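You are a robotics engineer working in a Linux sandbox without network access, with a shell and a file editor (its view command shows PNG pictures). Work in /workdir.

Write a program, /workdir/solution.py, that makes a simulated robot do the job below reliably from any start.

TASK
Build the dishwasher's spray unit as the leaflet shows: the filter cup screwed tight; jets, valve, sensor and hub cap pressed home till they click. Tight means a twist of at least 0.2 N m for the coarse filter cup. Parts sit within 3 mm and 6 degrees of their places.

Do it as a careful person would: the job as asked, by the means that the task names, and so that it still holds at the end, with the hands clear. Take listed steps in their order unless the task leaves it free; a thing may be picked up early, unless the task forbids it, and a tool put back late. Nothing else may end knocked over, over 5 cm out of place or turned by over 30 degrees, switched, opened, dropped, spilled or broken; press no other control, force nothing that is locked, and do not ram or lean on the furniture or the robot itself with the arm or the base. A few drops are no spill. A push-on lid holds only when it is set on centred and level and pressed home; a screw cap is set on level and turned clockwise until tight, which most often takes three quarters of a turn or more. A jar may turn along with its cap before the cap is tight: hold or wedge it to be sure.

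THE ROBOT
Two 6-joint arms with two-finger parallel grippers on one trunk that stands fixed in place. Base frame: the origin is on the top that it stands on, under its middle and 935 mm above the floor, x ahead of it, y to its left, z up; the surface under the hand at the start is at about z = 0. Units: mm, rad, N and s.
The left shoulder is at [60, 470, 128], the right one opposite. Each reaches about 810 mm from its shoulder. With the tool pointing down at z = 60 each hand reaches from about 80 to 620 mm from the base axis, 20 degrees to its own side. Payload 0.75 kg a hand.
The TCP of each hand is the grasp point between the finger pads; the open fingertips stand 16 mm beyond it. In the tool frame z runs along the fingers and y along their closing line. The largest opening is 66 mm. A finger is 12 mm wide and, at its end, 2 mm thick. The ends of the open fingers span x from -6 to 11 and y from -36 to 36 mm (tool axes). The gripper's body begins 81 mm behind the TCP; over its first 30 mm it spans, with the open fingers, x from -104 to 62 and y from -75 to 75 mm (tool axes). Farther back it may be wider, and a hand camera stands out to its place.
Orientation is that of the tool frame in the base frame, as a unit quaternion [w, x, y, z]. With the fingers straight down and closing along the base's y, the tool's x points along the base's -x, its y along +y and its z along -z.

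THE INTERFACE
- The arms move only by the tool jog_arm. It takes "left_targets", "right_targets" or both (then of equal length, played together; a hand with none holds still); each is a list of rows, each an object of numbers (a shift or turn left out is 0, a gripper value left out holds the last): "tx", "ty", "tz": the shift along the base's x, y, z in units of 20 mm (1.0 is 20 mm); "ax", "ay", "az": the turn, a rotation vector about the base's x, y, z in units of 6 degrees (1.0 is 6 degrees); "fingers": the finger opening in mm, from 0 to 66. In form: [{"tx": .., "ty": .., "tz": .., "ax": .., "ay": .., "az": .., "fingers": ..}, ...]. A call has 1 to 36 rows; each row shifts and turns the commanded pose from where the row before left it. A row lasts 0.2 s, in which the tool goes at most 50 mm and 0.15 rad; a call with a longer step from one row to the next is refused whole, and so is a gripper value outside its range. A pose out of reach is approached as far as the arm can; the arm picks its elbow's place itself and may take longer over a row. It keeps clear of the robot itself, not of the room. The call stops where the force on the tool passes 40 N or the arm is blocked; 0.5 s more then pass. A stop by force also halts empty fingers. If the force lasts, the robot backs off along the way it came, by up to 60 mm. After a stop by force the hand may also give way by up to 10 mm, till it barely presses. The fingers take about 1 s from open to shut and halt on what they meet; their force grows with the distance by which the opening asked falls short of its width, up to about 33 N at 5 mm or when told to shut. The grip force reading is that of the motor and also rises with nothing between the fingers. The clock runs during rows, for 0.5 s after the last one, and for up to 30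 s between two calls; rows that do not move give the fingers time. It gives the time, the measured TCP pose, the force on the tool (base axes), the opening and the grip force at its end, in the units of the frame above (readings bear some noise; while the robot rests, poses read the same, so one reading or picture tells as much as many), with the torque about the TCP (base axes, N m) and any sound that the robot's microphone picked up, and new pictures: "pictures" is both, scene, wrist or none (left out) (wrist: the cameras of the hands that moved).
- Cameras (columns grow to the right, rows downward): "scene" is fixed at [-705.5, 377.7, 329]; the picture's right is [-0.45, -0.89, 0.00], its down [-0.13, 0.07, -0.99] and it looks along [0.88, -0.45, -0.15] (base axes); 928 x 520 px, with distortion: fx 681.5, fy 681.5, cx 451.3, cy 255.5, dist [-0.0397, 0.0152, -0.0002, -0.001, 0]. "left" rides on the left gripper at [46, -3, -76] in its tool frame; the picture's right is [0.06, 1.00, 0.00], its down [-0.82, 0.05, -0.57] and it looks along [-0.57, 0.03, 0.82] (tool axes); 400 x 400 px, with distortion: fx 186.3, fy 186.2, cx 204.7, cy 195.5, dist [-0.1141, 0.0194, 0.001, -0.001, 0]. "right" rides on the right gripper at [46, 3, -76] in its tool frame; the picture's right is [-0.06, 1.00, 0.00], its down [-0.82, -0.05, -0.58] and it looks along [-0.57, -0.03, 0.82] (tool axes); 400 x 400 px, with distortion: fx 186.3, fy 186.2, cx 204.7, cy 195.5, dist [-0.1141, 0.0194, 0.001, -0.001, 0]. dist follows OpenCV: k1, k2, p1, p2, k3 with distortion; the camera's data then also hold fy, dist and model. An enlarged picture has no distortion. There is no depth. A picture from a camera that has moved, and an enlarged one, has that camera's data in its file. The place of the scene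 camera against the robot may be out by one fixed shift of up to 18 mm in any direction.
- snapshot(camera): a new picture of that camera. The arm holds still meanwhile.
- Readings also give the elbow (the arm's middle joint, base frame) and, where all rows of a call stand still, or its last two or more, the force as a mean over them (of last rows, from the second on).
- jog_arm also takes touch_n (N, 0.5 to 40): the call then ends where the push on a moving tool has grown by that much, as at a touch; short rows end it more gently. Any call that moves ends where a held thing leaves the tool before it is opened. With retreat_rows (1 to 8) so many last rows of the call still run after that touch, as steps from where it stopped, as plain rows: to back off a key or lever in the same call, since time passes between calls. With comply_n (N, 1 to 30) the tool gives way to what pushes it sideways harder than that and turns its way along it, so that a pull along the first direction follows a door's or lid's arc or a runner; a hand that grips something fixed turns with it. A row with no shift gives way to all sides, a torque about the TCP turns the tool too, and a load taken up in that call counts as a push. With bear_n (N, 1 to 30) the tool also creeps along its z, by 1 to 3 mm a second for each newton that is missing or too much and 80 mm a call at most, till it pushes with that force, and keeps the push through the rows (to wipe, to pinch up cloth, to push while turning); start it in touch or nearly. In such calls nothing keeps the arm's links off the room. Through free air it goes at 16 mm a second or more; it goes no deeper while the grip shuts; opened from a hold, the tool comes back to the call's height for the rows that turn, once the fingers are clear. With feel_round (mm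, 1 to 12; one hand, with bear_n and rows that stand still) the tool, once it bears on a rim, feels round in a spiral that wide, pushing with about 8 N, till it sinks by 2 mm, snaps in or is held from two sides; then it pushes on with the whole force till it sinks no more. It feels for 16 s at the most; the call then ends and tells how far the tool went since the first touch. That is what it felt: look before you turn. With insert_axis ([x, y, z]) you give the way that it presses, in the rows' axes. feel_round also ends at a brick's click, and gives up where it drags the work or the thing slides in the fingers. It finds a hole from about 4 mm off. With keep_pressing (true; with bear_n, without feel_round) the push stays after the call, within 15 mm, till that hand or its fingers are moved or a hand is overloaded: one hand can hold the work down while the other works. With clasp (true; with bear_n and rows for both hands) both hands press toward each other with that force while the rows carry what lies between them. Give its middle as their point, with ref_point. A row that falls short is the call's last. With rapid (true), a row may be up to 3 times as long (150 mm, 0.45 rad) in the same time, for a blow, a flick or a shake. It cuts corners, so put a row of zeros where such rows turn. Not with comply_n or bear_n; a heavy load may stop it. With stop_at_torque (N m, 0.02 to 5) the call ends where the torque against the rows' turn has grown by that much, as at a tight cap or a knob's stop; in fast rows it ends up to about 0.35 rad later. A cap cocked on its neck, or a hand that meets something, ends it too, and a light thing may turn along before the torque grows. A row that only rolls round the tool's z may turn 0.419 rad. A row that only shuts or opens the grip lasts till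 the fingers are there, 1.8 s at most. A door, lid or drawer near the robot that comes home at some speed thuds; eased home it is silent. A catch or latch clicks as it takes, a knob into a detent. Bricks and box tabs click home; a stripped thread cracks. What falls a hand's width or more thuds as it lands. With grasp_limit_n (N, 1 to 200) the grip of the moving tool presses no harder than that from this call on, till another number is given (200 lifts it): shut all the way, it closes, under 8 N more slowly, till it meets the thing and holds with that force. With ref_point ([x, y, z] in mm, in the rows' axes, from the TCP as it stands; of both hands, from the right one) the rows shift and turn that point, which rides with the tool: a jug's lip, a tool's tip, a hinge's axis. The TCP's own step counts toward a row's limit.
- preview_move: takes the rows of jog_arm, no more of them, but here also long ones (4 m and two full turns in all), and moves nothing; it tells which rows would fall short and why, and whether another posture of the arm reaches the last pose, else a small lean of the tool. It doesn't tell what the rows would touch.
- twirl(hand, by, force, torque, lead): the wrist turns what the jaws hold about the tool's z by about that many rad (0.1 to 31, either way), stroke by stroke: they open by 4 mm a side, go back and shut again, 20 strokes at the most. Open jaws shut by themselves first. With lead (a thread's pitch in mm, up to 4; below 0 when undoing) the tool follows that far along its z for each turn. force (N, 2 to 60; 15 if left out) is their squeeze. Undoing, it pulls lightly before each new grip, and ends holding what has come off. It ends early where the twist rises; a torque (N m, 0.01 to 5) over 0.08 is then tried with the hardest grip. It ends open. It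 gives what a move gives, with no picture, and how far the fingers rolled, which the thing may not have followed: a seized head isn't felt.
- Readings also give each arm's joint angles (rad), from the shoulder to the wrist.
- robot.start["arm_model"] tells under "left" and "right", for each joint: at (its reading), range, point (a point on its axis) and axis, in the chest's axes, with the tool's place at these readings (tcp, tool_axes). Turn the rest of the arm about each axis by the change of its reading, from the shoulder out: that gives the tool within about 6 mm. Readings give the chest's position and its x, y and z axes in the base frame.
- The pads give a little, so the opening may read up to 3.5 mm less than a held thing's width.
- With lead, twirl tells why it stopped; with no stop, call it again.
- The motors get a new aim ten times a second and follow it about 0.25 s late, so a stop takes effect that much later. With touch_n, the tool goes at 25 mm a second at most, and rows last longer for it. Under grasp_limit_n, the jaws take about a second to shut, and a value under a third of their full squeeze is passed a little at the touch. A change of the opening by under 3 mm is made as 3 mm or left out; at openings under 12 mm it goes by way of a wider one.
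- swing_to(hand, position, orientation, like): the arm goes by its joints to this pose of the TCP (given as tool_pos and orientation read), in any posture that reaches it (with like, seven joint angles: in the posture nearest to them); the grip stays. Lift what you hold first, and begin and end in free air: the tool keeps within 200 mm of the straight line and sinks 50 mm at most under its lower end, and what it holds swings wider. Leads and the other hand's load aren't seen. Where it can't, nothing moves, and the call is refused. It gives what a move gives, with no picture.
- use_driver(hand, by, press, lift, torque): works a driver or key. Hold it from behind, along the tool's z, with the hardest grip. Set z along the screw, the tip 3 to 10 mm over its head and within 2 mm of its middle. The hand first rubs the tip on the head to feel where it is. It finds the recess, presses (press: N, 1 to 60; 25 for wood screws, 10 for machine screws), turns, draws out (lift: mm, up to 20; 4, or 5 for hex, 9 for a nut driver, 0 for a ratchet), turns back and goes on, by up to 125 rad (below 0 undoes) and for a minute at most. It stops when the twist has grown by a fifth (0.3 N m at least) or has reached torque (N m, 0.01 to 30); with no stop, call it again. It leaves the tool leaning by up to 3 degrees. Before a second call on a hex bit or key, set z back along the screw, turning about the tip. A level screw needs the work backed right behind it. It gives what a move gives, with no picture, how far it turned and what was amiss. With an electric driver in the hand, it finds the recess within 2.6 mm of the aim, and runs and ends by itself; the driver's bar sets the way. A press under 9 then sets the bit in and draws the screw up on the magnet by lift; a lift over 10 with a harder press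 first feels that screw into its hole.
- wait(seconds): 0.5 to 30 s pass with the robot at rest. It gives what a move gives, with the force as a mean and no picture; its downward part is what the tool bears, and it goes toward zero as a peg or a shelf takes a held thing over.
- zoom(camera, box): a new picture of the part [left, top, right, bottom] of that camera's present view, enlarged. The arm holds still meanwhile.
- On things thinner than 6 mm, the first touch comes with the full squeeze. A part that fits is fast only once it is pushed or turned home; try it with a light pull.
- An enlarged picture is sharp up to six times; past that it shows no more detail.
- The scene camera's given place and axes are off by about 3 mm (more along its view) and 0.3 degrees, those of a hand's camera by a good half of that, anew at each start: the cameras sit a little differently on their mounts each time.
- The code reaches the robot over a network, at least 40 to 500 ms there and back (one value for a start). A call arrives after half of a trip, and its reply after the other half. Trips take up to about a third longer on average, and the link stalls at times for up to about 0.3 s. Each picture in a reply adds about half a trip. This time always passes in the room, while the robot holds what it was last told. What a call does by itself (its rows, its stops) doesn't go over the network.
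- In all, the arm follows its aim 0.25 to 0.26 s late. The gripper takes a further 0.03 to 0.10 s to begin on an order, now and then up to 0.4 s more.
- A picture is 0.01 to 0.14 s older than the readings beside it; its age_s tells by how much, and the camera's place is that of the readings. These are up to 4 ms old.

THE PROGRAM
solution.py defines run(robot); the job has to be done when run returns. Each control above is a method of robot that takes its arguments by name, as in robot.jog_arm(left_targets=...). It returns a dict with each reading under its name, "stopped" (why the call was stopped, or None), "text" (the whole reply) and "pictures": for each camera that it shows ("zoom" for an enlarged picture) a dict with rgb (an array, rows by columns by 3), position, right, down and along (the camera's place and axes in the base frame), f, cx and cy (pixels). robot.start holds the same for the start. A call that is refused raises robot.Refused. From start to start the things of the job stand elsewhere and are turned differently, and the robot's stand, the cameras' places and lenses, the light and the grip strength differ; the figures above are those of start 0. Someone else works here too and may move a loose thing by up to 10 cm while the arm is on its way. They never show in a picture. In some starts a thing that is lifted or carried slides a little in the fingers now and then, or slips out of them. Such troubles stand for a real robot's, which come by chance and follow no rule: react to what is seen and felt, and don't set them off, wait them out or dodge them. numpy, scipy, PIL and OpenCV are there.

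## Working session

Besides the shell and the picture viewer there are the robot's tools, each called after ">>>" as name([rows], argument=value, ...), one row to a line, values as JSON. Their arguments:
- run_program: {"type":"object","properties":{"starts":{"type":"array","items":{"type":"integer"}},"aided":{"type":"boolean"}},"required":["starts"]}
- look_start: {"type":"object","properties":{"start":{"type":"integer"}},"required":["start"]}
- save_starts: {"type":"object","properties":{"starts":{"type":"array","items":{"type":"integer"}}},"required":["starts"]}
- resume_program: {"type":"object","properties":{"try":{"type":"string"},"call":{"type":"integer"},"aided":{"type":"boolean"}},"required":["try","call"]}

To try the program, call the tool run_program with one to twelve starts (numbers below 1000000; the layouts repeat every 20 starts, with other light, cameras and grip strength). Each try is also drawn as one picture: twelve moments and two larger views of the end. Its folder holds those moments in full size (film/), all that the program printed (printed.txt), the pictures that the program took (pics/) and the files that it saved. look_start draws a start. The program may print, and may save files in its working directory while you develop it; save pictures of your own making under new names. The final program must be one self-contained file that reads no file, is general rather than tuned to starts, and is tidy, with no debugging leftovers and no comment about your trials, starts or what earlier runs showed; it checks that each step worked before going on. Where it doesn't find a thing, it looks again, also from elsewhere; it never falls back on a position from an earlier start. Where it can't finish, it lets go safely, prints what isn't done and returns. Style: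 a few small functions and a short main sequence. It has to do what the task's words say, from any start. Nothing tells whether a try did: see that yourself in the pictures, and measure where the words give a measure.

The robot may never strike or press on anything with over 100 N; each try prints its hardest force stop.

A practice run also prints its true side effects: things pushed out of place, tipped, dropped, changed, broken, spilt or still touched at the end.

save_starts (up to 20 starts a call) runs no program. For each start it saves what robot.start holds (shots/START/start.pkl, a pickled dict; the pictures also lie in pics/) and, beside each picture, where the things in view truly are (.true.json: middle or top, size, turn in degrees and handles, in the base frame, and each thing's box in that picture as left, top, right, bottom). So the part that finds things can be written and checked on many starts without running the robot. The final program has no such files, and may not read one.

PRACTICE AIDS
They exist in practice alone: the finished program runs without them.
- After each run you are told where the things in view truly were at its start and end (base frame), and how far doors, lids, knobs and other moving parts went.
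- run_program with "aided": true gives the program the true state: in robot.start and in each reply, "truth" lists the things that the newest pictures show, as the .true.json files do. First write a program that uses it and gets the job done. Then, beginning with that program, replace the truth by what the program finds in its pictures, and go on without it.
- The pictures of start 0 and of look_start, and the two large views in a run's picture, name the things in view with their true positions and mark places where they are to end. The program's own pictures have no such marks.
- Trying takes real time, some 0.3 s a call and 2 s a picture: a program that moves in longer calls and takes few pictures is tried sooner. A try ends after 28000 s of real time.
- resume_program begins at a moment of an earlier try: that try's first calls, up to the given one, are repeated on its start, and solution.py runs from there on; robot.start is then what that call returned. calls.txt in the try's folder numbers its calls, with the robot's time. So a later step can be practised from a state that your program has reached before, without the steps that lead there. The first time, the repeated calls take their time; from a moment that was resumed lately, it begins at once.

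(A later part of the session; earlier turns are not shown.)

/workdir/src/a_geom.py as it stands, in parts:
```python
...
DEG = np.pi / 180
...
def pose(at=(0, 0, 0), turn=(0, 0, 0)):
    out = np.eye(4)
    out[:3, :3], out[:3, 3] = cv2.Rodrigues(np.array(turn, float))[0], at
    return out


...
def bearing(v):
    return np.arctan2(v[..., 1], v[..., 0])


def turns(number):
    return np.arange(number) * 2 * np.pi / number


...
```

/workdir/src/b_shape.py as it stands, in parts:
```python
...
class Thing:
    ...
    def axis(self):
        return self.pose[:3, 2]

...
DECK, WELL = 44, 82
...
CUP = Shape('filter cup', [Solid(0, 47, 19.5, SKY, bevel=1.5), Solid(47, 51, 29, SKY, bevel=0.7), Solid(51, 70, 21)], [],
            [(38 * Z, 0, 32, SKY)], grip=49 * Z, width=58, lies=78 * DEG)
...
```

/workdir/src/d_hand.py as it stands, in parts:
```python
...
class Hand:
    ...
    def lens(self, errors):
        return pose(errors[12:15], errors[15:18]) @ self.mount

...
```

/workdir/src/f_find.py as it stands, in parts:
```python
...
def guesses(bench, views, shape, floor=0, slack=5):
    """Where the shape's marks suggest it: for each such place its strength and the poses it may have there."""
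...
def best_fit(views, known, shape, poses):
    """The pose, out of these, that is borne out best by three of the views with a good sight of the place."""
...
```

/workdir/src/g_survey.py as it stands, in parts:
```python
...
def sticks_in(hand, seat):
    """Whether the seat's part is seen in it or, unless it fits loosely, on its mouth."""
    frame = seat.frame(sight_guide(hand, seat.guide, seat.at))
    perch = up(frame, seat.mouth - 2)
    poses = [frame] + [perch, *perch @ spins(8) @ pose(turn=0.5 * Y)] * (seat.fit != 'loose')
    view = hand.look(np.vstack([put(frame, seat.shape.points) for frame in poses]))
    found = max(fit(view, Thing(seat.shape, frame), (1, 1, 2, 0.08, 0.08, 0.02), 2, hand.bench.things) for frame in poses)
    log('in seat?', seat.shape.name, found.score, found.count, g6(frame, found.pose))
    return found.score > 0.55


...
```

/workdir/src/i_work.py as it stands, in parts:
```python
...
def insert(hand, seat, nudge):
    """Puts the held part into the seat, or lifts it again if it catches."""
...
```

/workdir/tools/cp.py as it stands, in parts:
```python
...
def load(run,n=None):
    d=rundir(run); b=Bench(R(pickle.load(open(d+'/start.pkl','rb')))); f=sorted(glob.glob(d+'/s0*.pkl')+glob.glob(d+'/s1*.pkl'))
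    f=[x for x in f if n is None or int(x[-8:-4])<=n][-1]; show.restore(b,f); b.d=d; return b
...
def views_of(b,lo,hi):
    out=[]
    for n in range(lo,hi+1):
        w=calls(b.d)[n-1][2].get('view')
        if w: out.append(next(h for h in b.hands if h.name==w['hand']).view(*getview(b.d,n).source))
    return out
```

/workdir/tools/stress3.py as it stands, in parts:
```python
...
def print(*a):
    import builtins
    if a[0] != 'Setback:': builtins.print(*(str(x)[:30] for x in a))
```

View /workdir/tmp/a.png

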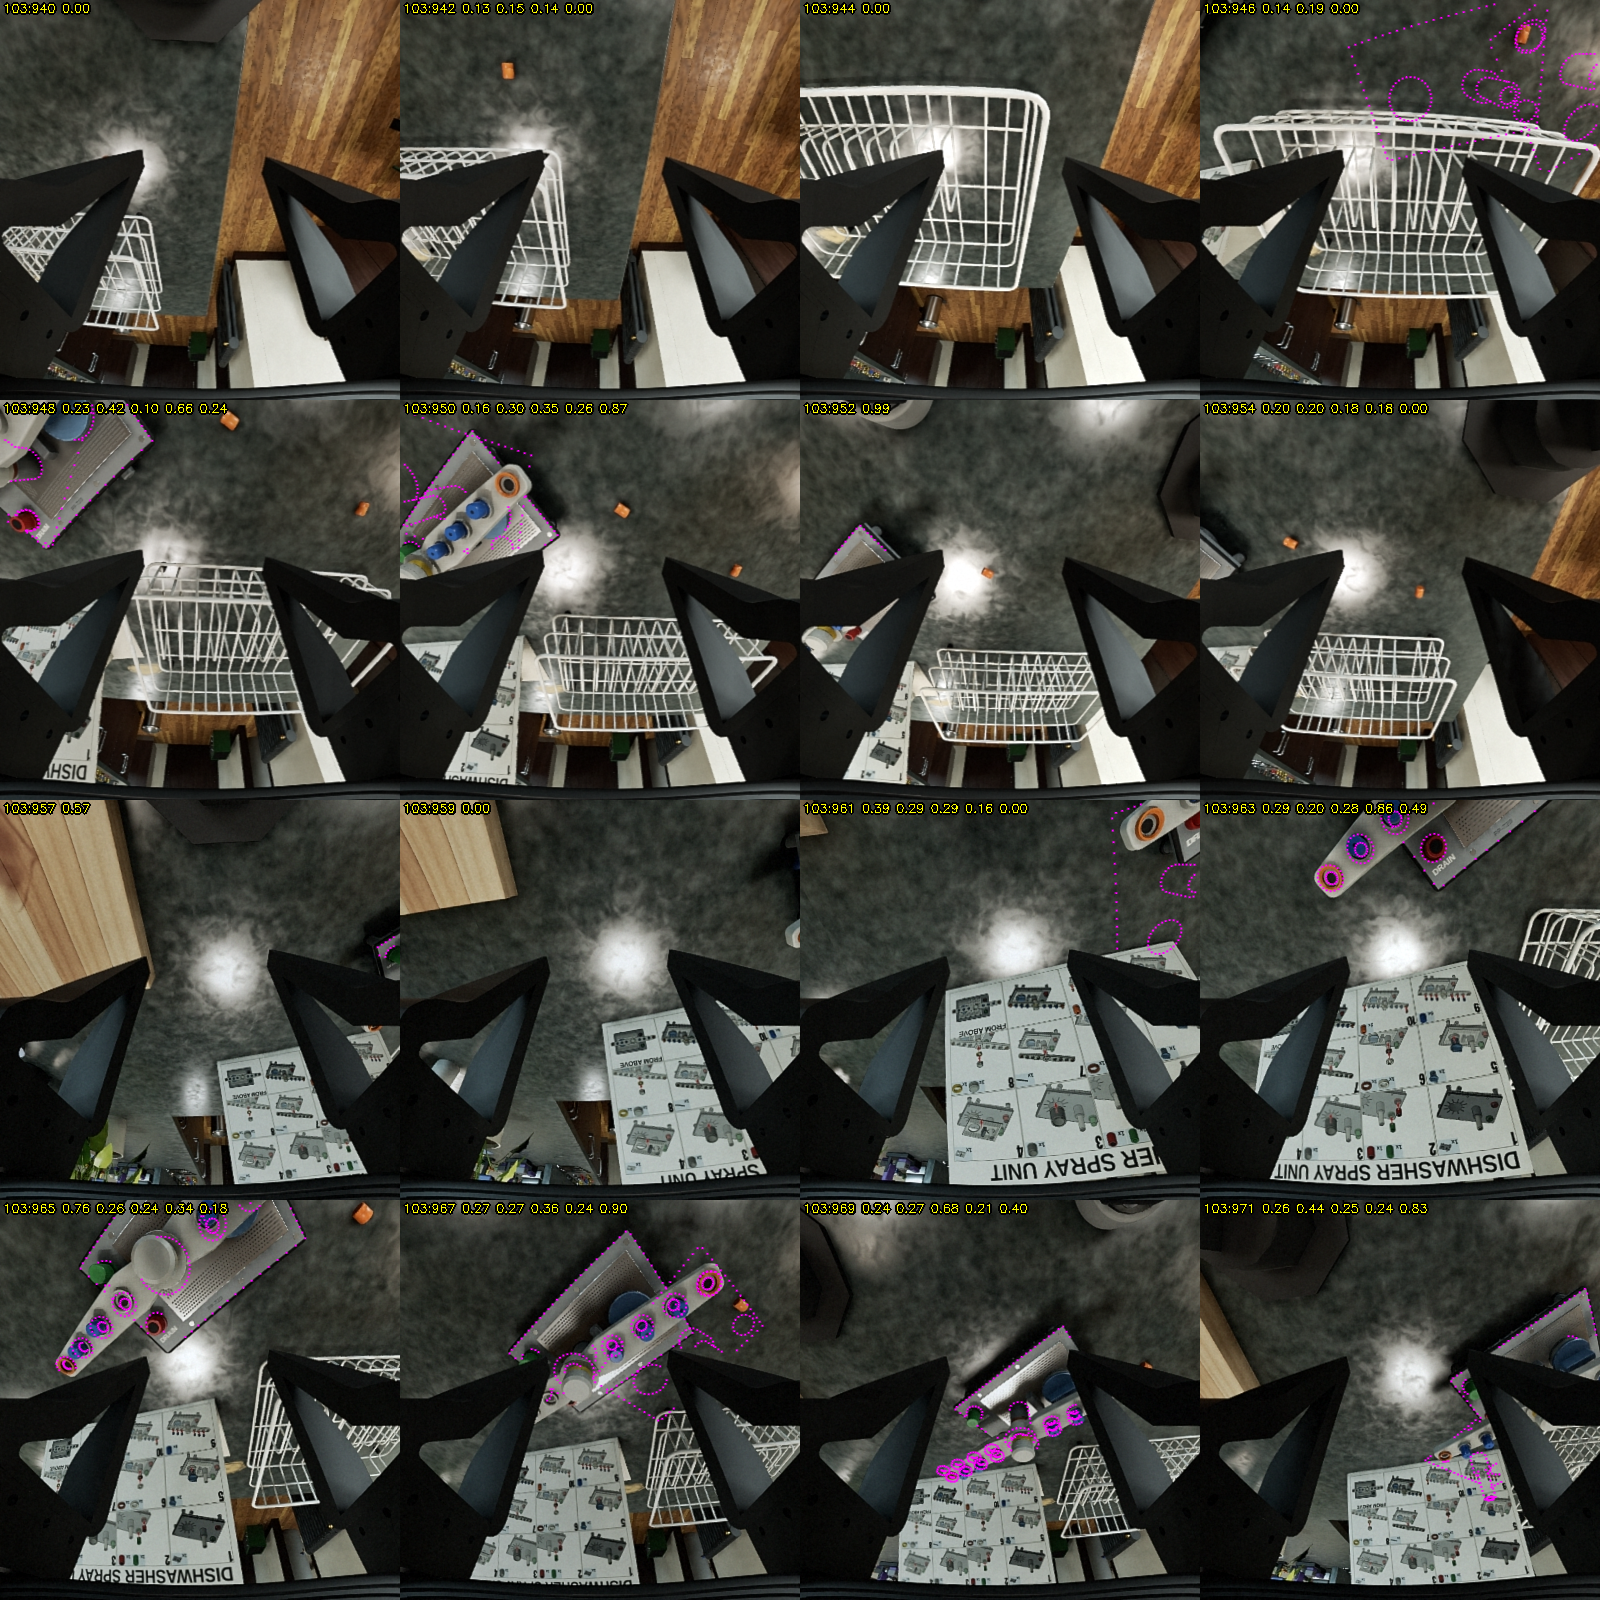

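```bash
cd /workdir && grep -E "^ *(121|162|203) .*cand" runs/041_start107/log.txt | tr -s ' ' | cut -c1-100; echo; grep -E "^ *(468|509|550) .*cand" runs/041_start100/log.txt | tr -s ' ' | cut -c1-100; echo;  grep -E "^ *(222|263|304) .*cand" runs/041_start108/log.txt | tr -s ' ' | cut -c1-100; echo; grep -E "^ *(226|267|30[0-9]|310) " runs/041_start110/log.txt | tr -s ' ' | cut -c1-120; echo; grep -E "^ *(494) " runs/041_start102/log.txt | tr -s ' ' | cut -c1-120; python3 tools/show.py k=1 041_start108: 216-220 041_start110: 220-222 310 041_start100: 444-446
```

```text
 121 280.5 .cand sensor 29.54 0.84 [306.3 63. 10. ] False
 162 362.4 .cand sensor 26.56 0.90 [306.8 62.2 10. ] False
 203 446.3 .cand sensor 31.82 0.91 [305.8 63.8 10. ] False

 468 798.5 .cand hub seal 48.00 0.78 [287.3 41.6 4. ] False
 468 798.5 .cand hub seal 3.54 0.33 [ 343.1 -100.6 49. ] True
 468 798.5 .cand hub seal 3.60 0.37 [298.1 -79.7 49. ] False
 468 798.5 .cand hub seal 3.76 0.28 [315.1 -18.4 49. ] True
 509 862.0 .cand hub seal 34.96 0.76 [287.2 40.4 4. ] False
 509 862.0 .cand hub seal 10.62 0.74 [287.2 40.4 4. ] False
 550 924.4 .cand hub seal 43.52 0.71 [286.7 42.6 4. ] False
 550 924.4 .cand hub seal 3.57 0.44 [263.8 -22.9 49. ] False
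 550 924.4 .cand hub seal 3.23 0.43 [263.9 -22.9 49. ] False
 550 924.4 .cand hub seal 3.49 0.35 [ 333.3 -108.1 49. ] True

 222 422.9 .cand filter cup 5.03 0.18 [710.9 570.6 26. ] True
 222 422.9 .cand filter cup 3.34 0.19 [705.1 568.2 26. ] True
 222 422.9 .cand filter cup 11.52 0.39 [ 248.8 -158.8 71.1] True
 222 422.9 .cand filter cup 3.98 0.37 [ 248.7 -158.8 71.1] True
 222 422.9 .cand filter cup 3.61 0.18 [ 256.4 -150.6 71. ] True
 263 493.4 .cand filter cup 3.28 0.17 [ 270.2 -196. 26. ] False
 263 493.4 .cand filter cup 3.28 0.17 [ 270.2 -196. 26. ] False
 263 493.4 .cand filter cup 3.28 0.16 [ 270.2 -196.1 26. ] False
 263 493.4 .cand filter cup 22.86 0.35 [ 230.8 -145.4 71.1] True
 304 565.5 .cand filter cup 6.02 0.13 [630.6 477. 26. ] True
 304 565.5 .cand filter cup 5.99 0.12 [705. 477. 26.] True
 304 565.5 .cand filter cup 6.11 0.03 [ 24.2 230.7 26. ] True
 304 565.5 .cand filter cup 10.29 0.31 [ 241.3 -167. 71. ] True

 226 484.1 sump again [0.2 0.9 0. 0. 0. 0.2]
 226 484.1 .cand filter cup 19.56 0.46 [ 292.7 -111.7 71.1] True
 226 484.1 found 13 ['filter cup']
 226 484.1 === step cpu 55
 226 484.1 TROUBLE the filter cup is not to be found
 267 562.5 sump again [-0.4 0.1 0. 0. 0. 0.1]
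 267 562.5 .cand filter cup 20.28 0.49 [ 299. -118.2 71.1] True
 267 562.5 found 13 ['filter cup']
 267 562.5 === step cpu 64
 267 562.5 TROUBLE the filter cup is not to be found
 308 641.4 sump again [-0.5 0.2 0. 0. 0. 0. ]
 308 641.4 .cand filter cup 11.57 0.54 [ 296.9 -116. 71.1] True
 308 641.4 found 14 []
 308 641.4 === step cpu 73
 308 641.4 plan filter cup 2.56 (296,-116,112) > R39 > seat0
 310 653.7 see filter cup 0.30 64 [-0. 0.1 0. -0. 0. 0. ]
 310 653.7 TROUBLE the filter cup is not where it was

 494 902.7 sump again [ 0.1 0.2 0. 0. 0. -0.1]
 494 902.7 .cand bearing ring 19.14 0.58 [709.3 301.2 5. ] True
 494 902.7 .cand bearing ring 16.48 0.58 [ 505.5 -341.6 5. ] False
 494 902.7 .cand bearing ring 15.89 0.50 [ 486.9 -264.8 5. ] False
 494 902.7 found 12 []
 494 902.7 === step cpu 192
 494 902.7 TROUBLE no way to take the bearing ring to its place
```

View /workdir/tmp/a.png

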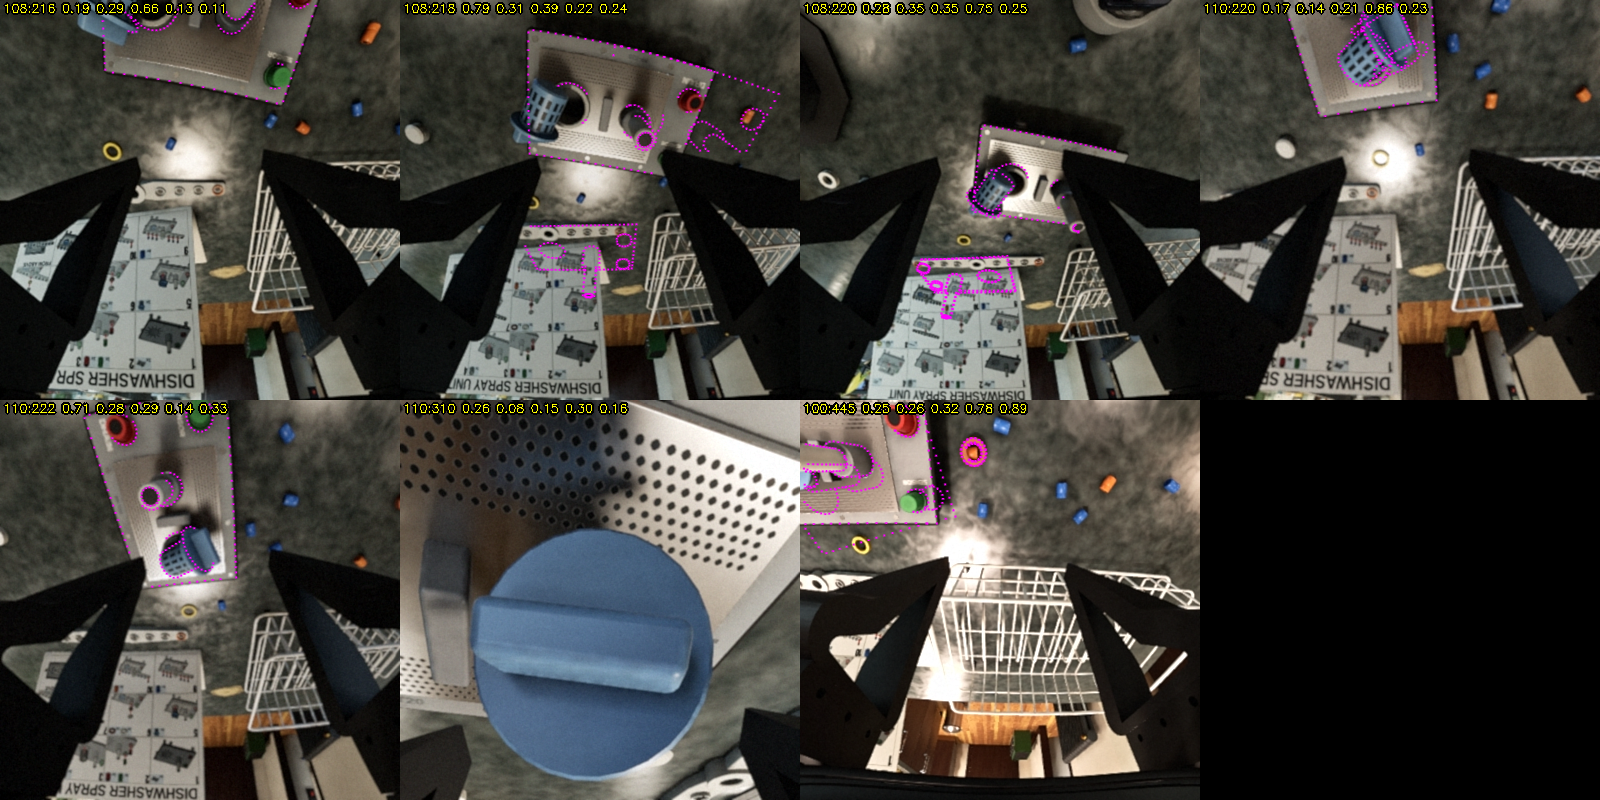

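```bash
cd /workdir && cat tools/drops.py | head -30; grep -l "left the tool" runs/*/log.txt runs/*/printed.txt | wc -l; for f in $(grep -l "TROUBLE.*left the tool" runs/0[234]*/log.txt); do n=$(grep "TROUBLE.*left the tool" $f | awk '{print $1}' | paste -sd' '); for k in $n; do echo "$(dirname $f | cut -d/ -f2) $k | $(awk -v k=$k '$1<=k' $f | grep -E ' plan ' | tail -1 | tr -s ' ' | cut -c1-80) | grip@$(awk -v k=$k '$1<=k' $f | grep -E ' grip ' | tail -1 | awk '{print $1,$2}') slip@$(grep -E "^ *$k .*TROUBLE" $f | awk '{print $2}')"; done; done; echo; grep -h "in seat?" runs/0[34]*/log.txt | tr -s ' ' | awk '{$1="";$2="";print}' | cut -c1-45 | sed 's/in seat? //; s/\[.*//' | sort | awk '{printf "%s; ", $0}' | cut -c1-3500
```

```text
import sys,re; sys.path.insert(0,'/workdir/tools')
from show import *
for d in sorted(sum((glob.glob('/workdir/runs/'+g) for g in sys.argv[1:]),[])):
    T=open(d+'/log.txt').read().split('\n'); plan=''; seen=set()
    for i,l in enumerate(T):
        if ' plan ' in l: plan=re.search(r'plan ([a-z ]+) ',l)[1]
        if '*' in l and ('left the tool' in l or 'thud' in l):
            n=int(l.split()[0]); c=calls(d)[n-1]; h=[k[:-8] for k in c[1] if k.endswith('_targets')][0]; prev=next(x[2] for x in calls(d)[:n-1][::-1] if h+'_tool_pos' in x[2])
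            f=next((x for x in T[i:] if ' found ' in x),''); cand=[x for x in T[i:T.index(f,i) if f else i] if '.cand' in x and 'True' in x][:1]
            print(d[-11:],n,plan,re.search(r'row \d+|thud',l)[0],'/',len(c[1][h+'_targets']),np.round(prev[h+'_tool_pos']),np.round(c[2][h+'_tool_pos']),'->',re.findall(r'\[.*\]',''.join(cand)),f.split('found')[-1])
14
025_start3 430 |  422 789.8 plan spray arm 0.66 (494,-231,up) > R0 > seat0 | grip@429 805.8 slip@807.3
028_start39 208 |  207 402.6 plan strainer 0.74 R18 > seat0 | grip@205 400.3 slip@406.2
028_start40 198 |  197 357.4 plan filter cup 1.01 R39 > seat0 | grip@195 355.2 slip@360.3
028_start40 404 |  381 662.2 plan hub seal 1.36 L33 > seat0 | grip@379 660.0 slip@697.3
028_start42 291 |  270 544.1 plan hub seal 1.35 L33 > seat0 | grip@268 541.7 slip@574.6
028_start46 331 |  307 633.6 plan hub seal 1.73 L18 > seat0 | grip@305 631.1 slip@671.8
028_start47 1017 | 1014 1921.7 plan drive jet 10.36 L90 > (110,135,-59) > R52 > seat155 | grip@1012 1919.3 slip@1934.8
030_start53 1377 | 1376 2473.7 plan hub cap 0.22 R0 > (155,-90,up) | grip@1369 2461.6 slip@2475.9
031_start52 521 |  520 1181.7 plan wash jet 0.62 L0 > seat-120 | grip@518 1178.9 slip@1185.2
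031_start61 387 |  386 734.5 plan wash jet 0.85 L38 > (290,270,up) | grip@384 732.2 slip@741.5
031_start61 452 |  449 849.9 plan wash jet 0.86 L38 > (155,180,up) | grip@447 847.6 slip@858.8
031_start61 583 |  574 1069.7 plan wash jet 2.59 R51 > seat-50 | grip@572 1067.5 slip@1092.6
031_start61 1096 | 1086 2220.5 plan drive jet 2.94 R44 > seat155 | grip@1084 2218.3 slip@2247.7
031_start62 912 |  909 2121.2 plan drive jet 11.02 L90 > (155,135,-59) > R52 > seat155 | grip@907 2118.6 slip@2135.2
036_start71 461 |  460 1005.7 plan spray arm 0.34 R0 > seat0 | grip@458 1003.1 slip@1009.1
041_start105 212 |  205 365.2 plan strainer 0.95 (383,-390,up) > R18 > seat0 | grip@211 378.4 slip@380.1

  bearing ring 0.35 228 ;   bearing ring 0.36 230 ;   bearing ring 0.39 228 ;   bearing ring 0.40 232 ;   bearing ring 0.40 234 ;   bearing ring 0.42 232 ;   bearing ring 0.42 232 ;   bearing ring 0.42 234 ;   bearing ring 0.43 232 ;   bearing ring 0.43 232 ;   bearing ring 0.45 226 ;   bearing ring 0.45 232 ;   bearing ring 0.56 241 ;   bearing ring 0.58 233 ;   bearing ring 0.58 241 ;   bearing ring 0.60 243 ;   bearing ring 0.62 238 ;   bearing ring 0.63 240 ;   bearing ring 0.64 235 ;   bearing ring 0.79 198 ;   bearing ring 0.82 234 ;   drive jet 0.18 87 ;   drive jet 0.25 124 ;   drive jet 0.25 124 ;   drive jet 0.26 123 ;   drive jet 0.32 122 ;   drive jet 0.39 120 ;   drive jet 0.82 95 ;   drive jet 0.84 88 ;   drive jet 0.84 95 ;   filter cup 0.05 66 ;   filter cup 0.06 74 ;   filter cup 0.09 62 ;   filter cup 0.09 67 ;   filter cup 0.10 102 ;   filter cup 0.10 64 ;   filter cup 0.11 67 ;   filter cup 0.11 98 ;   filter cup 0.12 66 ;   filter cup 0.12 67 ;   filter cup 0.12 68 ;   filter cup 0.12 76 ;   filter cup 0.14 70 ;   filter cup 0.16 70 ;   filter cup 0.17 74 ;   filter cup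 0.19 66 ;   filter cup 0.19 67 ;   filter cup 0.19 75 ;   filter cup 0.20 66 ;   filter cup 0.20 67 ;   filter cup 0.21 67 ;   filter cup 0.22 67 ;   filter cup 0.23 78 ;   filter cup 0.27 68 ;   filter cup 0.79 80 ;   filter cup 0.88 80 ;   filter cup 0.88 80 ;   filter cup 0.89 80 ;   filter cup 0.90 80 ;   filter cup 0.91 80 ;   filter cup 0.91 80 ;   filter cup 0.92 80 ;   filter cup 0.93 80 ;   filter cup 0.94 80 ;   filter cup 0.95 80 ;   filter cup 0.95 80 ;   filter cup 0.95 80 ;   filter cup 0.96 80 ;   filter tube 0.11 297 ;   filter tube 0.12 297 ;   filter tube 0.13 295 ;   filter tube 0.13 295 ;   filter tube 0.14 295 ;   filter tube 0.14 295 ;   filter tube 0.14 295 ;   filter tube 0.14 297 ;   filter tube 0.14 297 ;   filter tube 0.14 300 ;   filter tube 0.14 300 ;   filter tube 0.14 300 ;   filter tube 0.15 295 ;   filter tube 0.15 297 ;   filter tube 0.15 298 ;   filter tube 0.15 298 ;   filter tube 0.16 302 ;   filter tube 0.68 297 ;   filter tube 0.72 295 ;   filter tube 0.72 295 ;   filter tube 0.73 295 ;   filter tube 0.73 295 ;   filter tube 0.74 297 ;   filter tube 0.76 295 ;   filter tube 0.77 295 ;   filter tube 0.77 297 ;   filter tube 0.78 297 ;   filter tube 0.80 293 ;   filter tube 0.81 295 ;   filter tube 0.84 295 ;   hub cap 0.35 240 ;   hub cap 0.39 240 ;   hub cap 0.39 240 ;   hub cap 0.40 240 ;   hub cap 0.40 240 ;   hub cap 0.40 240 ;   hub cap 0.41 240 ;   hub cap 0.41 240 ;   hub cap 0.41 240 ;   hub cap 0.42 240 ;   hub cap 0.44 240 ;   hub cap 0.44 240 ;   hub cap 0.44 240 ;   hub cap 0.44 240 ;   hub cap 0.64 240 ;   hub cap 0.64 240 ;   hub cap 0.65 240 ;   hub cap 0.66 240 ;   hub cap 0.68 240 ;   hub cap 0.68 240 ;   hub cap 0.71 240 ;   hub cap 0.72 240 ;   hub cap 0.73 240 ;   hub cap 0.74 240 ;   hub cap 0.77 240 ;   hub cap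 0.81 240 ;   hub cap 0.82 240 ;   hub seal 0.24 223 ;   hub seal 0.26 208 ;   hub seal 0.26 226 ;   hub seal 0.28 232 ;   hub seal 0.28 374 ;   hub seal 0.29 187 ;   hub seal 0.29 331 ;   hub seal 0.29 367 ;   hub seal 0.30 188 ;   hub seal 0.31 227 ;   hub seal 0.31 240 ;   hub seal 0.31 242 ;   hub seal 0.31 318 ;   hub seal 0.31 364 ;   hub seal 0.34 367 ;   hub seal 0.71 345 ;   hub seal 0.71 348 ;   hub seal 0.82 355 ;   hub seal 0.82 356 ;   hub seal 0.83 352 ;   hub seal 0.84 355 ;   hub seal 0.86 361 ;   hub seal 0.86 366 ;   hub seal 0.87 367 ;   hub seal 0.92 366 ;   sensor 
```

```bash
cd /workdir && grep "in seat?" runs/0[34]*/log.txt | tr -s ' ' | sed -E 's/runs\///; s/\/log.txt://; s/ [0-9.]+ in seat\?//; s/\[.*//' | awk '{s=$(NF-1); if (s>0.45) print}' | awk '{printf "%s; ", $0}' | sed 's/_start/:/g' | cut -c1-3800
```

```text
030:48 112 sensor 0.83 80 ; 030:48 153 valve 0.85 80 ; 030:48 263 valve 0.91 80 ; 030:48 333 filter tube 0.80 293 ; 030:48 373 strainer 0.70 168 ; 030:48 403 filter cup 0.93 80 ; 030:48 486 hub seal 0.82 355 ; 030:48 557 bearing ring 0.64 235 ; 030:48 687 spray arm 0.71 228 ; 030:48 716 thrust ring 0.71 279 ; 030:48 853 hub cap 0.73 240 ; 030:49 157 sensor 0.79 80 ; 030:49 291 valve 0.46 80 ; 030:49 472 valve 0.87 64 ; 030:49 503 filter tube 0.84 295 ; 030:49 541 strainer 0.71 185 ; 030:49 567 filter cup 0.95 80 ; 030:49 646 hub seal 0.86 361 ; 030:49 711 bearing ring 0.82 234 ; 030:49 805 spray arm 0.78 229 ; 030:49 834 thrust ring 0.85 286 ; 030:49 871 hub cap 0.82 240 ; 030:50 128 sensor 0.59 80 ; 030:50 163 valve 0.76 80 ; 030:50 197 filter tube 0.72 295 ; 030:50 227 strainer 0.66 168 ; 030:50 255 filter cup 0.88 80 ; 030:51 144 sensor 0.75 79 ; 030:51 286 valve 0.51 80 ; 030:51 428 valve 0.52 80 ; 030:51 463 valve 0.83 80 ; 030:51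 493 filter tube 0.78 297 ; 030:51 528 strainer 0.63 164 ; 030:51 557 filter cup 0.89 80 ; 030:51 633 hub seal 0.84 355 ; 030:51 705 bearing ring 0.79 198 ; 030:51 781 spray arm 0.71 228 ; 030:51 812 thrust ring 0.63 279 ; 030:51 844 hub cap 0.77 240 ; 030:511586 wash jet 0.79 88 ; 030:511754 drive jet 0.84 88 ; 030:52 193 sensor 0.73 63 ; 030:52 223 valve 0.46 80 ; 030:52 334 valve 0.48 80 ; 030:52 369 valve 0.79 80 ; 030:52 396 filter tube 0.74 297 ; 030:52 434 strainer 0.63 169 ; 030:52 461 filter cup 0.95 80 ; 030:53 113 sensor 0.79 59 ; 030:53 179 valve 0.77 68 ; 030:53 210 filter tube 0.68 297 ; 030:53 285 strainer 0.65 168 ; 030:53 315 filter cup 0.91 80 ; 030:53 396 hub seal 0.71 348 ; 030:53 466 bearing ring 0.56 241 ; 030:53 572 spray arm 0.64 229 ; 030:53 599 thrust ring 0.70 279 ; 030:53 635 hub cap 0.64 240 ; 030:53 894 wash jet 0.87 107 ; 030:531337 wash jet 0.79 94 ; 030:531418 hub cap 0.64 240 ; 030:531466 hub cap 0.66 240 ; 030:531508 hub cap 0.65 240 ; 030:54 436 sensor 0.78 80 ; 030:54 609 valve 0.88 80 ; 030:54 678 filter tube 0.77 295 ; 030:54 717 strainer 0.84 169 ; 030:54 747 filter cup 0.95 80 ; 030:54 855 hub seal 0.87 367 ; 030:54 934 bearing ring 0.58 233 ; 030:54 979 spray arm 0.77 229 ; 030:541010 thrust ring 0.81 295 ; 030:541047 hub cap 0.81 240 ; 030:541277 wash jet 0.93 92 ; 030:541428 wash jet 0.88 95 ; 030:55 215 sensor 0.74 80 ; 030:55 241 valve 0.47 80 ; 030:55 348 valve 0.46 80 ; 030:55 479 valve 0.46 80 ; 030:55 620 valve 0.48 80 ; 030:55 662 valve 0.47 80 ; 030:55 808 valve 0.48 80 ; 030:55 840 valve 0.82 62 ; 030:55 870 filter tube 0.77 297 ; 030:55 914 strainer 0.74 179 ; 030:55 943 filter cup 0.90 80 ; 030:551022 hub seal 0.86 366 ; 030:551093 bearing ring 0.60 243 ; 030:551155 spray arm 0.80 226 ; 030:551183 thrust ring 0.81 272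 ; 030:551343 hub cap 0.71 240 ; 030:551732 hub cap 0.68 240 ; 030:552488 wash jet 0.88 92 ; 030:56 163 sensor 0.62 80 ; 030:56 475 valve 0.73 80 ; 030:56 503 filter tube 0.72 295 ; 030:56 542 strainer 0.65 168 ; 030:56 573 filter cup 0.92 80 ; 030:57 138 sensor 0.75 60 ; 030:57 142 valve 0.46 80 ; 030:57 253 valve 0.48 80 ; 030:57 286 valve 0.74 80 ; 030:57 317 filter tube 0.73 295 ; 030:57 379 strainer 0.74 177 ; 030:57 408 filter cup 0.79 80 ; 030:57 479 hub seal 0.71 345 ; 030:57 550 bearing ring 0.62 238 ; 030:57 611 spray arm 0.61 230 ; 030:57 655 thrust ring 0.62 276 ; 030:57 690 hub cap 0.68 240 ; 030:571999 drive jet 0.82 95 ; 030:58 175 sensor 0.79 80 ; 030:58 179 valve 0.49 80 ; 030:58 319 valve 0.82 69 ; 030:58 350 filter tube 0.81 295 ; 030:58 386 strainer 0.84 156 ; 030:58 416 filter cup 0.94 80 ; 030:58 497 hub seal 0.83 352 ; 030:58 565 bearing ring 0.63 240 ; 030:58 651 spray arm 0.74 232 ; 030:58 680 thrust ring 0.85 278 ; 030:58 712 hub cap 0.72 240 ; 030:581115 wash jet 0.79 92 ; 030:581247 wash jet 0.88 92 ; 030:
```

```bash
cd /workdir && ./trb 036_start71 80; ./trb 025_start3 80; ./trb 028_start39 80;  ./rg 036_start71 455 505 'XXX' 120 | head -40; grep -E "^ *(499|50[0-9]|54[0-9]) .*cand" runs/036_start71/log.txt | tr -s ' ' | cut -c1-90 | head; grep -h "Setback" runs/037*/printed.txt | head
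```

```text
# 036_start71  750 1633.0 END real 1594 cpu 203
387 forced drop of wash jet;461 stopped in row 6 (right hand): the held thing left the tool; the commanded p;516 the spray arm is not where it was;571 the spray arm is not to be found;625 the spray arm is not to be found;665 the spray arm is not to be found;703 the spray arm is not where it was;743 the spray arm is not to be found
# 025_start3  666 1258.5 END real 1231 cpu 105
228 the fingers missed the filter cup;400 the right hand did not arrive;430 stopped in row 6 (right hand): the held thing left the tool; the commanded p;592 * jog_arm heard: pop;610 the spray arm is not where it was;637 the spray arm is not where it was;666 the spray arm is not where it was
# 028_start39  978 2047.9 END real 2306 cpu 282
119 the valve is not where it was;208 * jog_arm stopped in row 10 (right hand): the held thing left the tool; the ;208 stopped in row 10 (right hand): the held thing left the tool; the commanded 
455 see spray arm 0.73 223 [0 0 0 0 0 -0.]
457 at grasp [0.2 0.1 -0.1 0.1 0 -0.3]
458 grip 43.40 28.80
460 see spray arm 0.70 231
460 in hand [0.2 0 -0.3 0.1 -0.3 -0.1]
460 plan spray arm 0.34 R0 > seat0
461 * jog_arm stopped in row 6 (right hand): the held thing left the tool; the commanded pose is now the measured one st
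461 TROUBLE stopped in row 6 (right hand): the held thing left the tool; the commanded pose is now the measured one
498 sump again [0.3 0.9 0 0 0 0.2]
498 found 11 []
498 === step cpu 105
498 plan drive jet 0.46 (200,180,-59) > L90 > (200,180,-59)
501 see drive jet 0.76 134 [0 0 0 0 0 -0.]
504 at grasp [0 -0.3 -0.3 -0.1 0.1 -0.1]
505 grip 12.60 29.40
Setback: the hub seal is not home
Setback: no clear way for the left hand
Setback: the left hand did not arrive
Setback: the spray arm is not where it was
Setback: the left hand did not arrive
Setback: the left hand did not arrive
Setback: the left hand did not arrive
Setback: it found no way there; nothing moved
Setback: it found no way there; nothing moved
Setback: it found no way there; nothing moved
```

```bash
cd /workdir && cat tools/armgap.py | head -20; python3 tools/show.py k=1 036_start71: 488-494 515-516 && ls runs/036_start71/film* 
```

```text
import sys,json,re; sys.path.insert(0,'/workdir/tools')
from cp import *
from scipy.spatial.distance import cdist
def lines(side,q):
    u,f=link_points(side,q); T=chain(side,q)[0]
    return dict(u=np.linspace(u[0],u[-1],30),f=np.linspace(f[0],f[-2],30),h=np.linspace(f[-2],T[:3,3],20))
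def gapq(ql,qr):
    A,B=lines(-1,ql),lines(1,qr); return min((cdist(A[a],B[b]).min(),a+b) for a in A for b in B)
if __name__=='__main__':
  for d in sorted(sum((glob.glob('/workdir/runs/'+g) for g in sys.argv[1:]),[])):
    r={}; R=[]
    for n,c in enumerate(calls(d),1):
        r.update(c[2])
        if c[0]=='snapshot' and n>75 and 'left_joint angles' in r and 'right_joint angles' in r: R.append((*gapq(*(np.delete(r[h+'_joint angles'],2) for h in SIDES)),n,r['left_tool_pos'][1]-r['right_tool_pos'][1]))
    R.sort(); print(d[-11:],' '.join('%d%s@%d(%d)'%x for x in R[:4]),[l.split()[0] for l in open(d+'/log.txt') if 'arrive' in l or 'clear way' in l]); show._C.clear()
runs/036_start71/film.png
```

View /workdir/tmp/a.png

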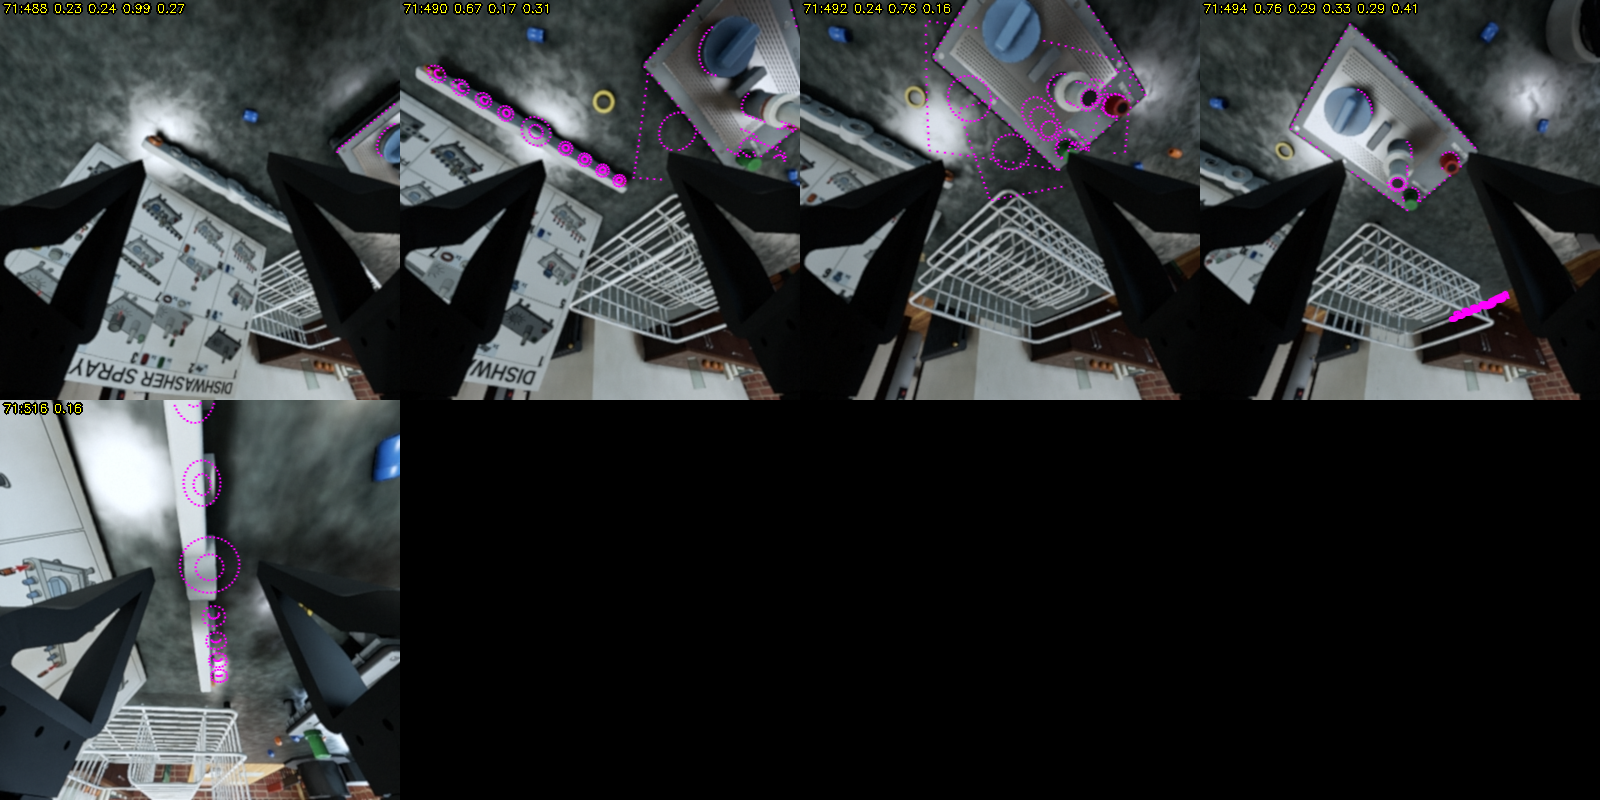

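```bash
cd /workdir && cat tools/ed.py; cat src/a_geom.py | sed -n 1,75p; cat > tools/cupfit.py <<'E'
import sys; sys.path.insert(0,'/workdir/tools')
from cp import *
for run,lo,hi,true in (('041_start108',185,222,(241,-165,78)),('041_start108',223,263,(241,-165,78)),('041_start110',189,226,(296,-113,77)),('041_start110',227,267,(296,-113,77))):
    b=load(run,hi); V=[v for v in views_of(b,lo,hi) if v.lens[0]]; t=time.time()
    G=guesses(b,V,CUP,DECK+1); s,P=G[0]; c=Thing(CUP,P[0]).middle
    poses=[pose((*c[:2],78),h*Z)@pose(turn=tl*Y)@pose(-35*Z) for h in turns(10) for tl in (.5,1.05,1.7)]
    Thing.leans=property(lambda s:True)
    f=best_fit(V,b.things,CUP,poses); T=Thing(CUP,f.pose)
    print(run,s,c,'->',round(f.score,2),T.middle,np.arccos(T.axis[2])/DEG,bearing(T.axis)/DEG,true,round(time.time()-t))
E
python3 tools/cupfit.py
```

```text
def sub(p,*pairs):
    p='/workdir/src/'+p; s=open(p).read()
    for a,b in pairs:
        assert a in s,(p,a); s=s.replace(a,b)
    open(p,'w').write(s)
def between(p,a,b,new):
    p='/workdir/src/'+p; s=open(p).read(); i=s.index(a); j=s.index(b,i) if b else len(s); open(p,'w').write(s[:i]+new+s[j:])
"""Builds the dishwasher's spray unit in the leaflet's order, guided by the two hand cameras."""
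from contextlib import suppress
from dataclasses import dataclass, field
from functools import cache
from heapq import heappop, heappush
from itertools import combinations, count, cycle

import cv2
import numpy as np
from numpy.linalg import inv, norm
from scipy.optimize import least_squares
from scipy.spatial import cKDTree
from scipy.spatial.transform import Rotation

X, Y, Z = np.eye(3)
DEG = np.pi / 180


class Trouble(Exception):
    """A step did not work."""


class NoRoom(Trouble):
    """A step can't be done while keeping as clear of things as is wished."""


# ---------------------------------------------------------------- poses (4 x 4 matrices, mm)

def pose(at=(0, 0, 0), turn=(0, 0, 0)):
    out = np.eye(4)
    out[:3, :3], out[:3, 3] = cv2.Rodrigues(np.array(turn, float))[0], at
    return out


def put(frame, points):
    return np.asarray(points) @ frame[:3, :3].T + frame[:3, 3]


def moved(frame, step):
    """The frame shifted by step[:3] and turned about its origin by step[3:], in the outer axes."""
    out = pose(turn=step[3:]) @ frame if len(step) > 3 else frame.copy()
    out[:3, 3] = frame[:3, 3] + step[:3]
    return out


def up(frame, rise):
    return moved(frame, rise * Z)


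def gap(start, end):
    """The step that takes one frame to the other."""
    return np.r_[end[:3, 3] - start[:3, 3], Rotation.from_matrix(end[:3, :3] @ start[:3, :3].T).as_rotvec()]


def unit(v):
    return v / (norm(v, axis=-1, keepdims=True) + 1e-12)


def bearing(v):
    return np.arctan2(v[..., 1], v[..., 0])


def turns(number):
    return np.arange(number) * 2 * np.pi / number


@cache
def spins(number):
    return np.array([pose(turn=angle * Z) for angle in turns(number)])


def circle(x, y, z, r):
    return spins(36)[:, :3, 0] * r + (x, y, z)


041_start108 11.519711 [ 247.5 -165.    80. ] -> 0.58 [ 244.57 -162.43   76.72] 92.10732820453376 -35.945749455405206 (241, -165, 78) 2
041_start108 20.43491 [ 242.5 -157.5   80. ] -> 0.56 [ 244.38 -162.73   76.8 ] 91.1414038199081 -37.77205662051898 (241, -165, 78) 2
041_start110 19.561533 [ 290.  -107.5   80. ] -> 0.79 [ 294.2  -111.31   77.33] 65.63364429898648 117.57360783285812 (296, -113, 77) 2
041_start110 20.268753 [ 292.5 -107.5   80. ] -> 0.67 [ 294.4  -109.63   74.64] 65.10502344054575 118.17758698281074 (296, -113, 77) 2
```

```bash
cd /workdir && python3 - <<'E'
import cv2,numpy as np
ims=[]
for f in ('09_1661s','11_2508s'):
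    im=cv2.imread('runs/041_start103/film/%s.png'%f); print(im.shape); H,W=im.shape[:2]
    c=im[int(.42*H):int(.8*H),int(.3*W):int(.72*W)]; c=(255*(c/255.)**.7).astype(np.uint8)
    ims.append(cv2.resize(c,(1100,int(1100*c.shape[0]/c.shape[1])),interpolation=cv2.INTER_CUBIC))
cv2.imwrite('tmp/a.png',np.vstack(ims))
E
```

```text
(400, 640, 3)
(400, 640, 3)
```

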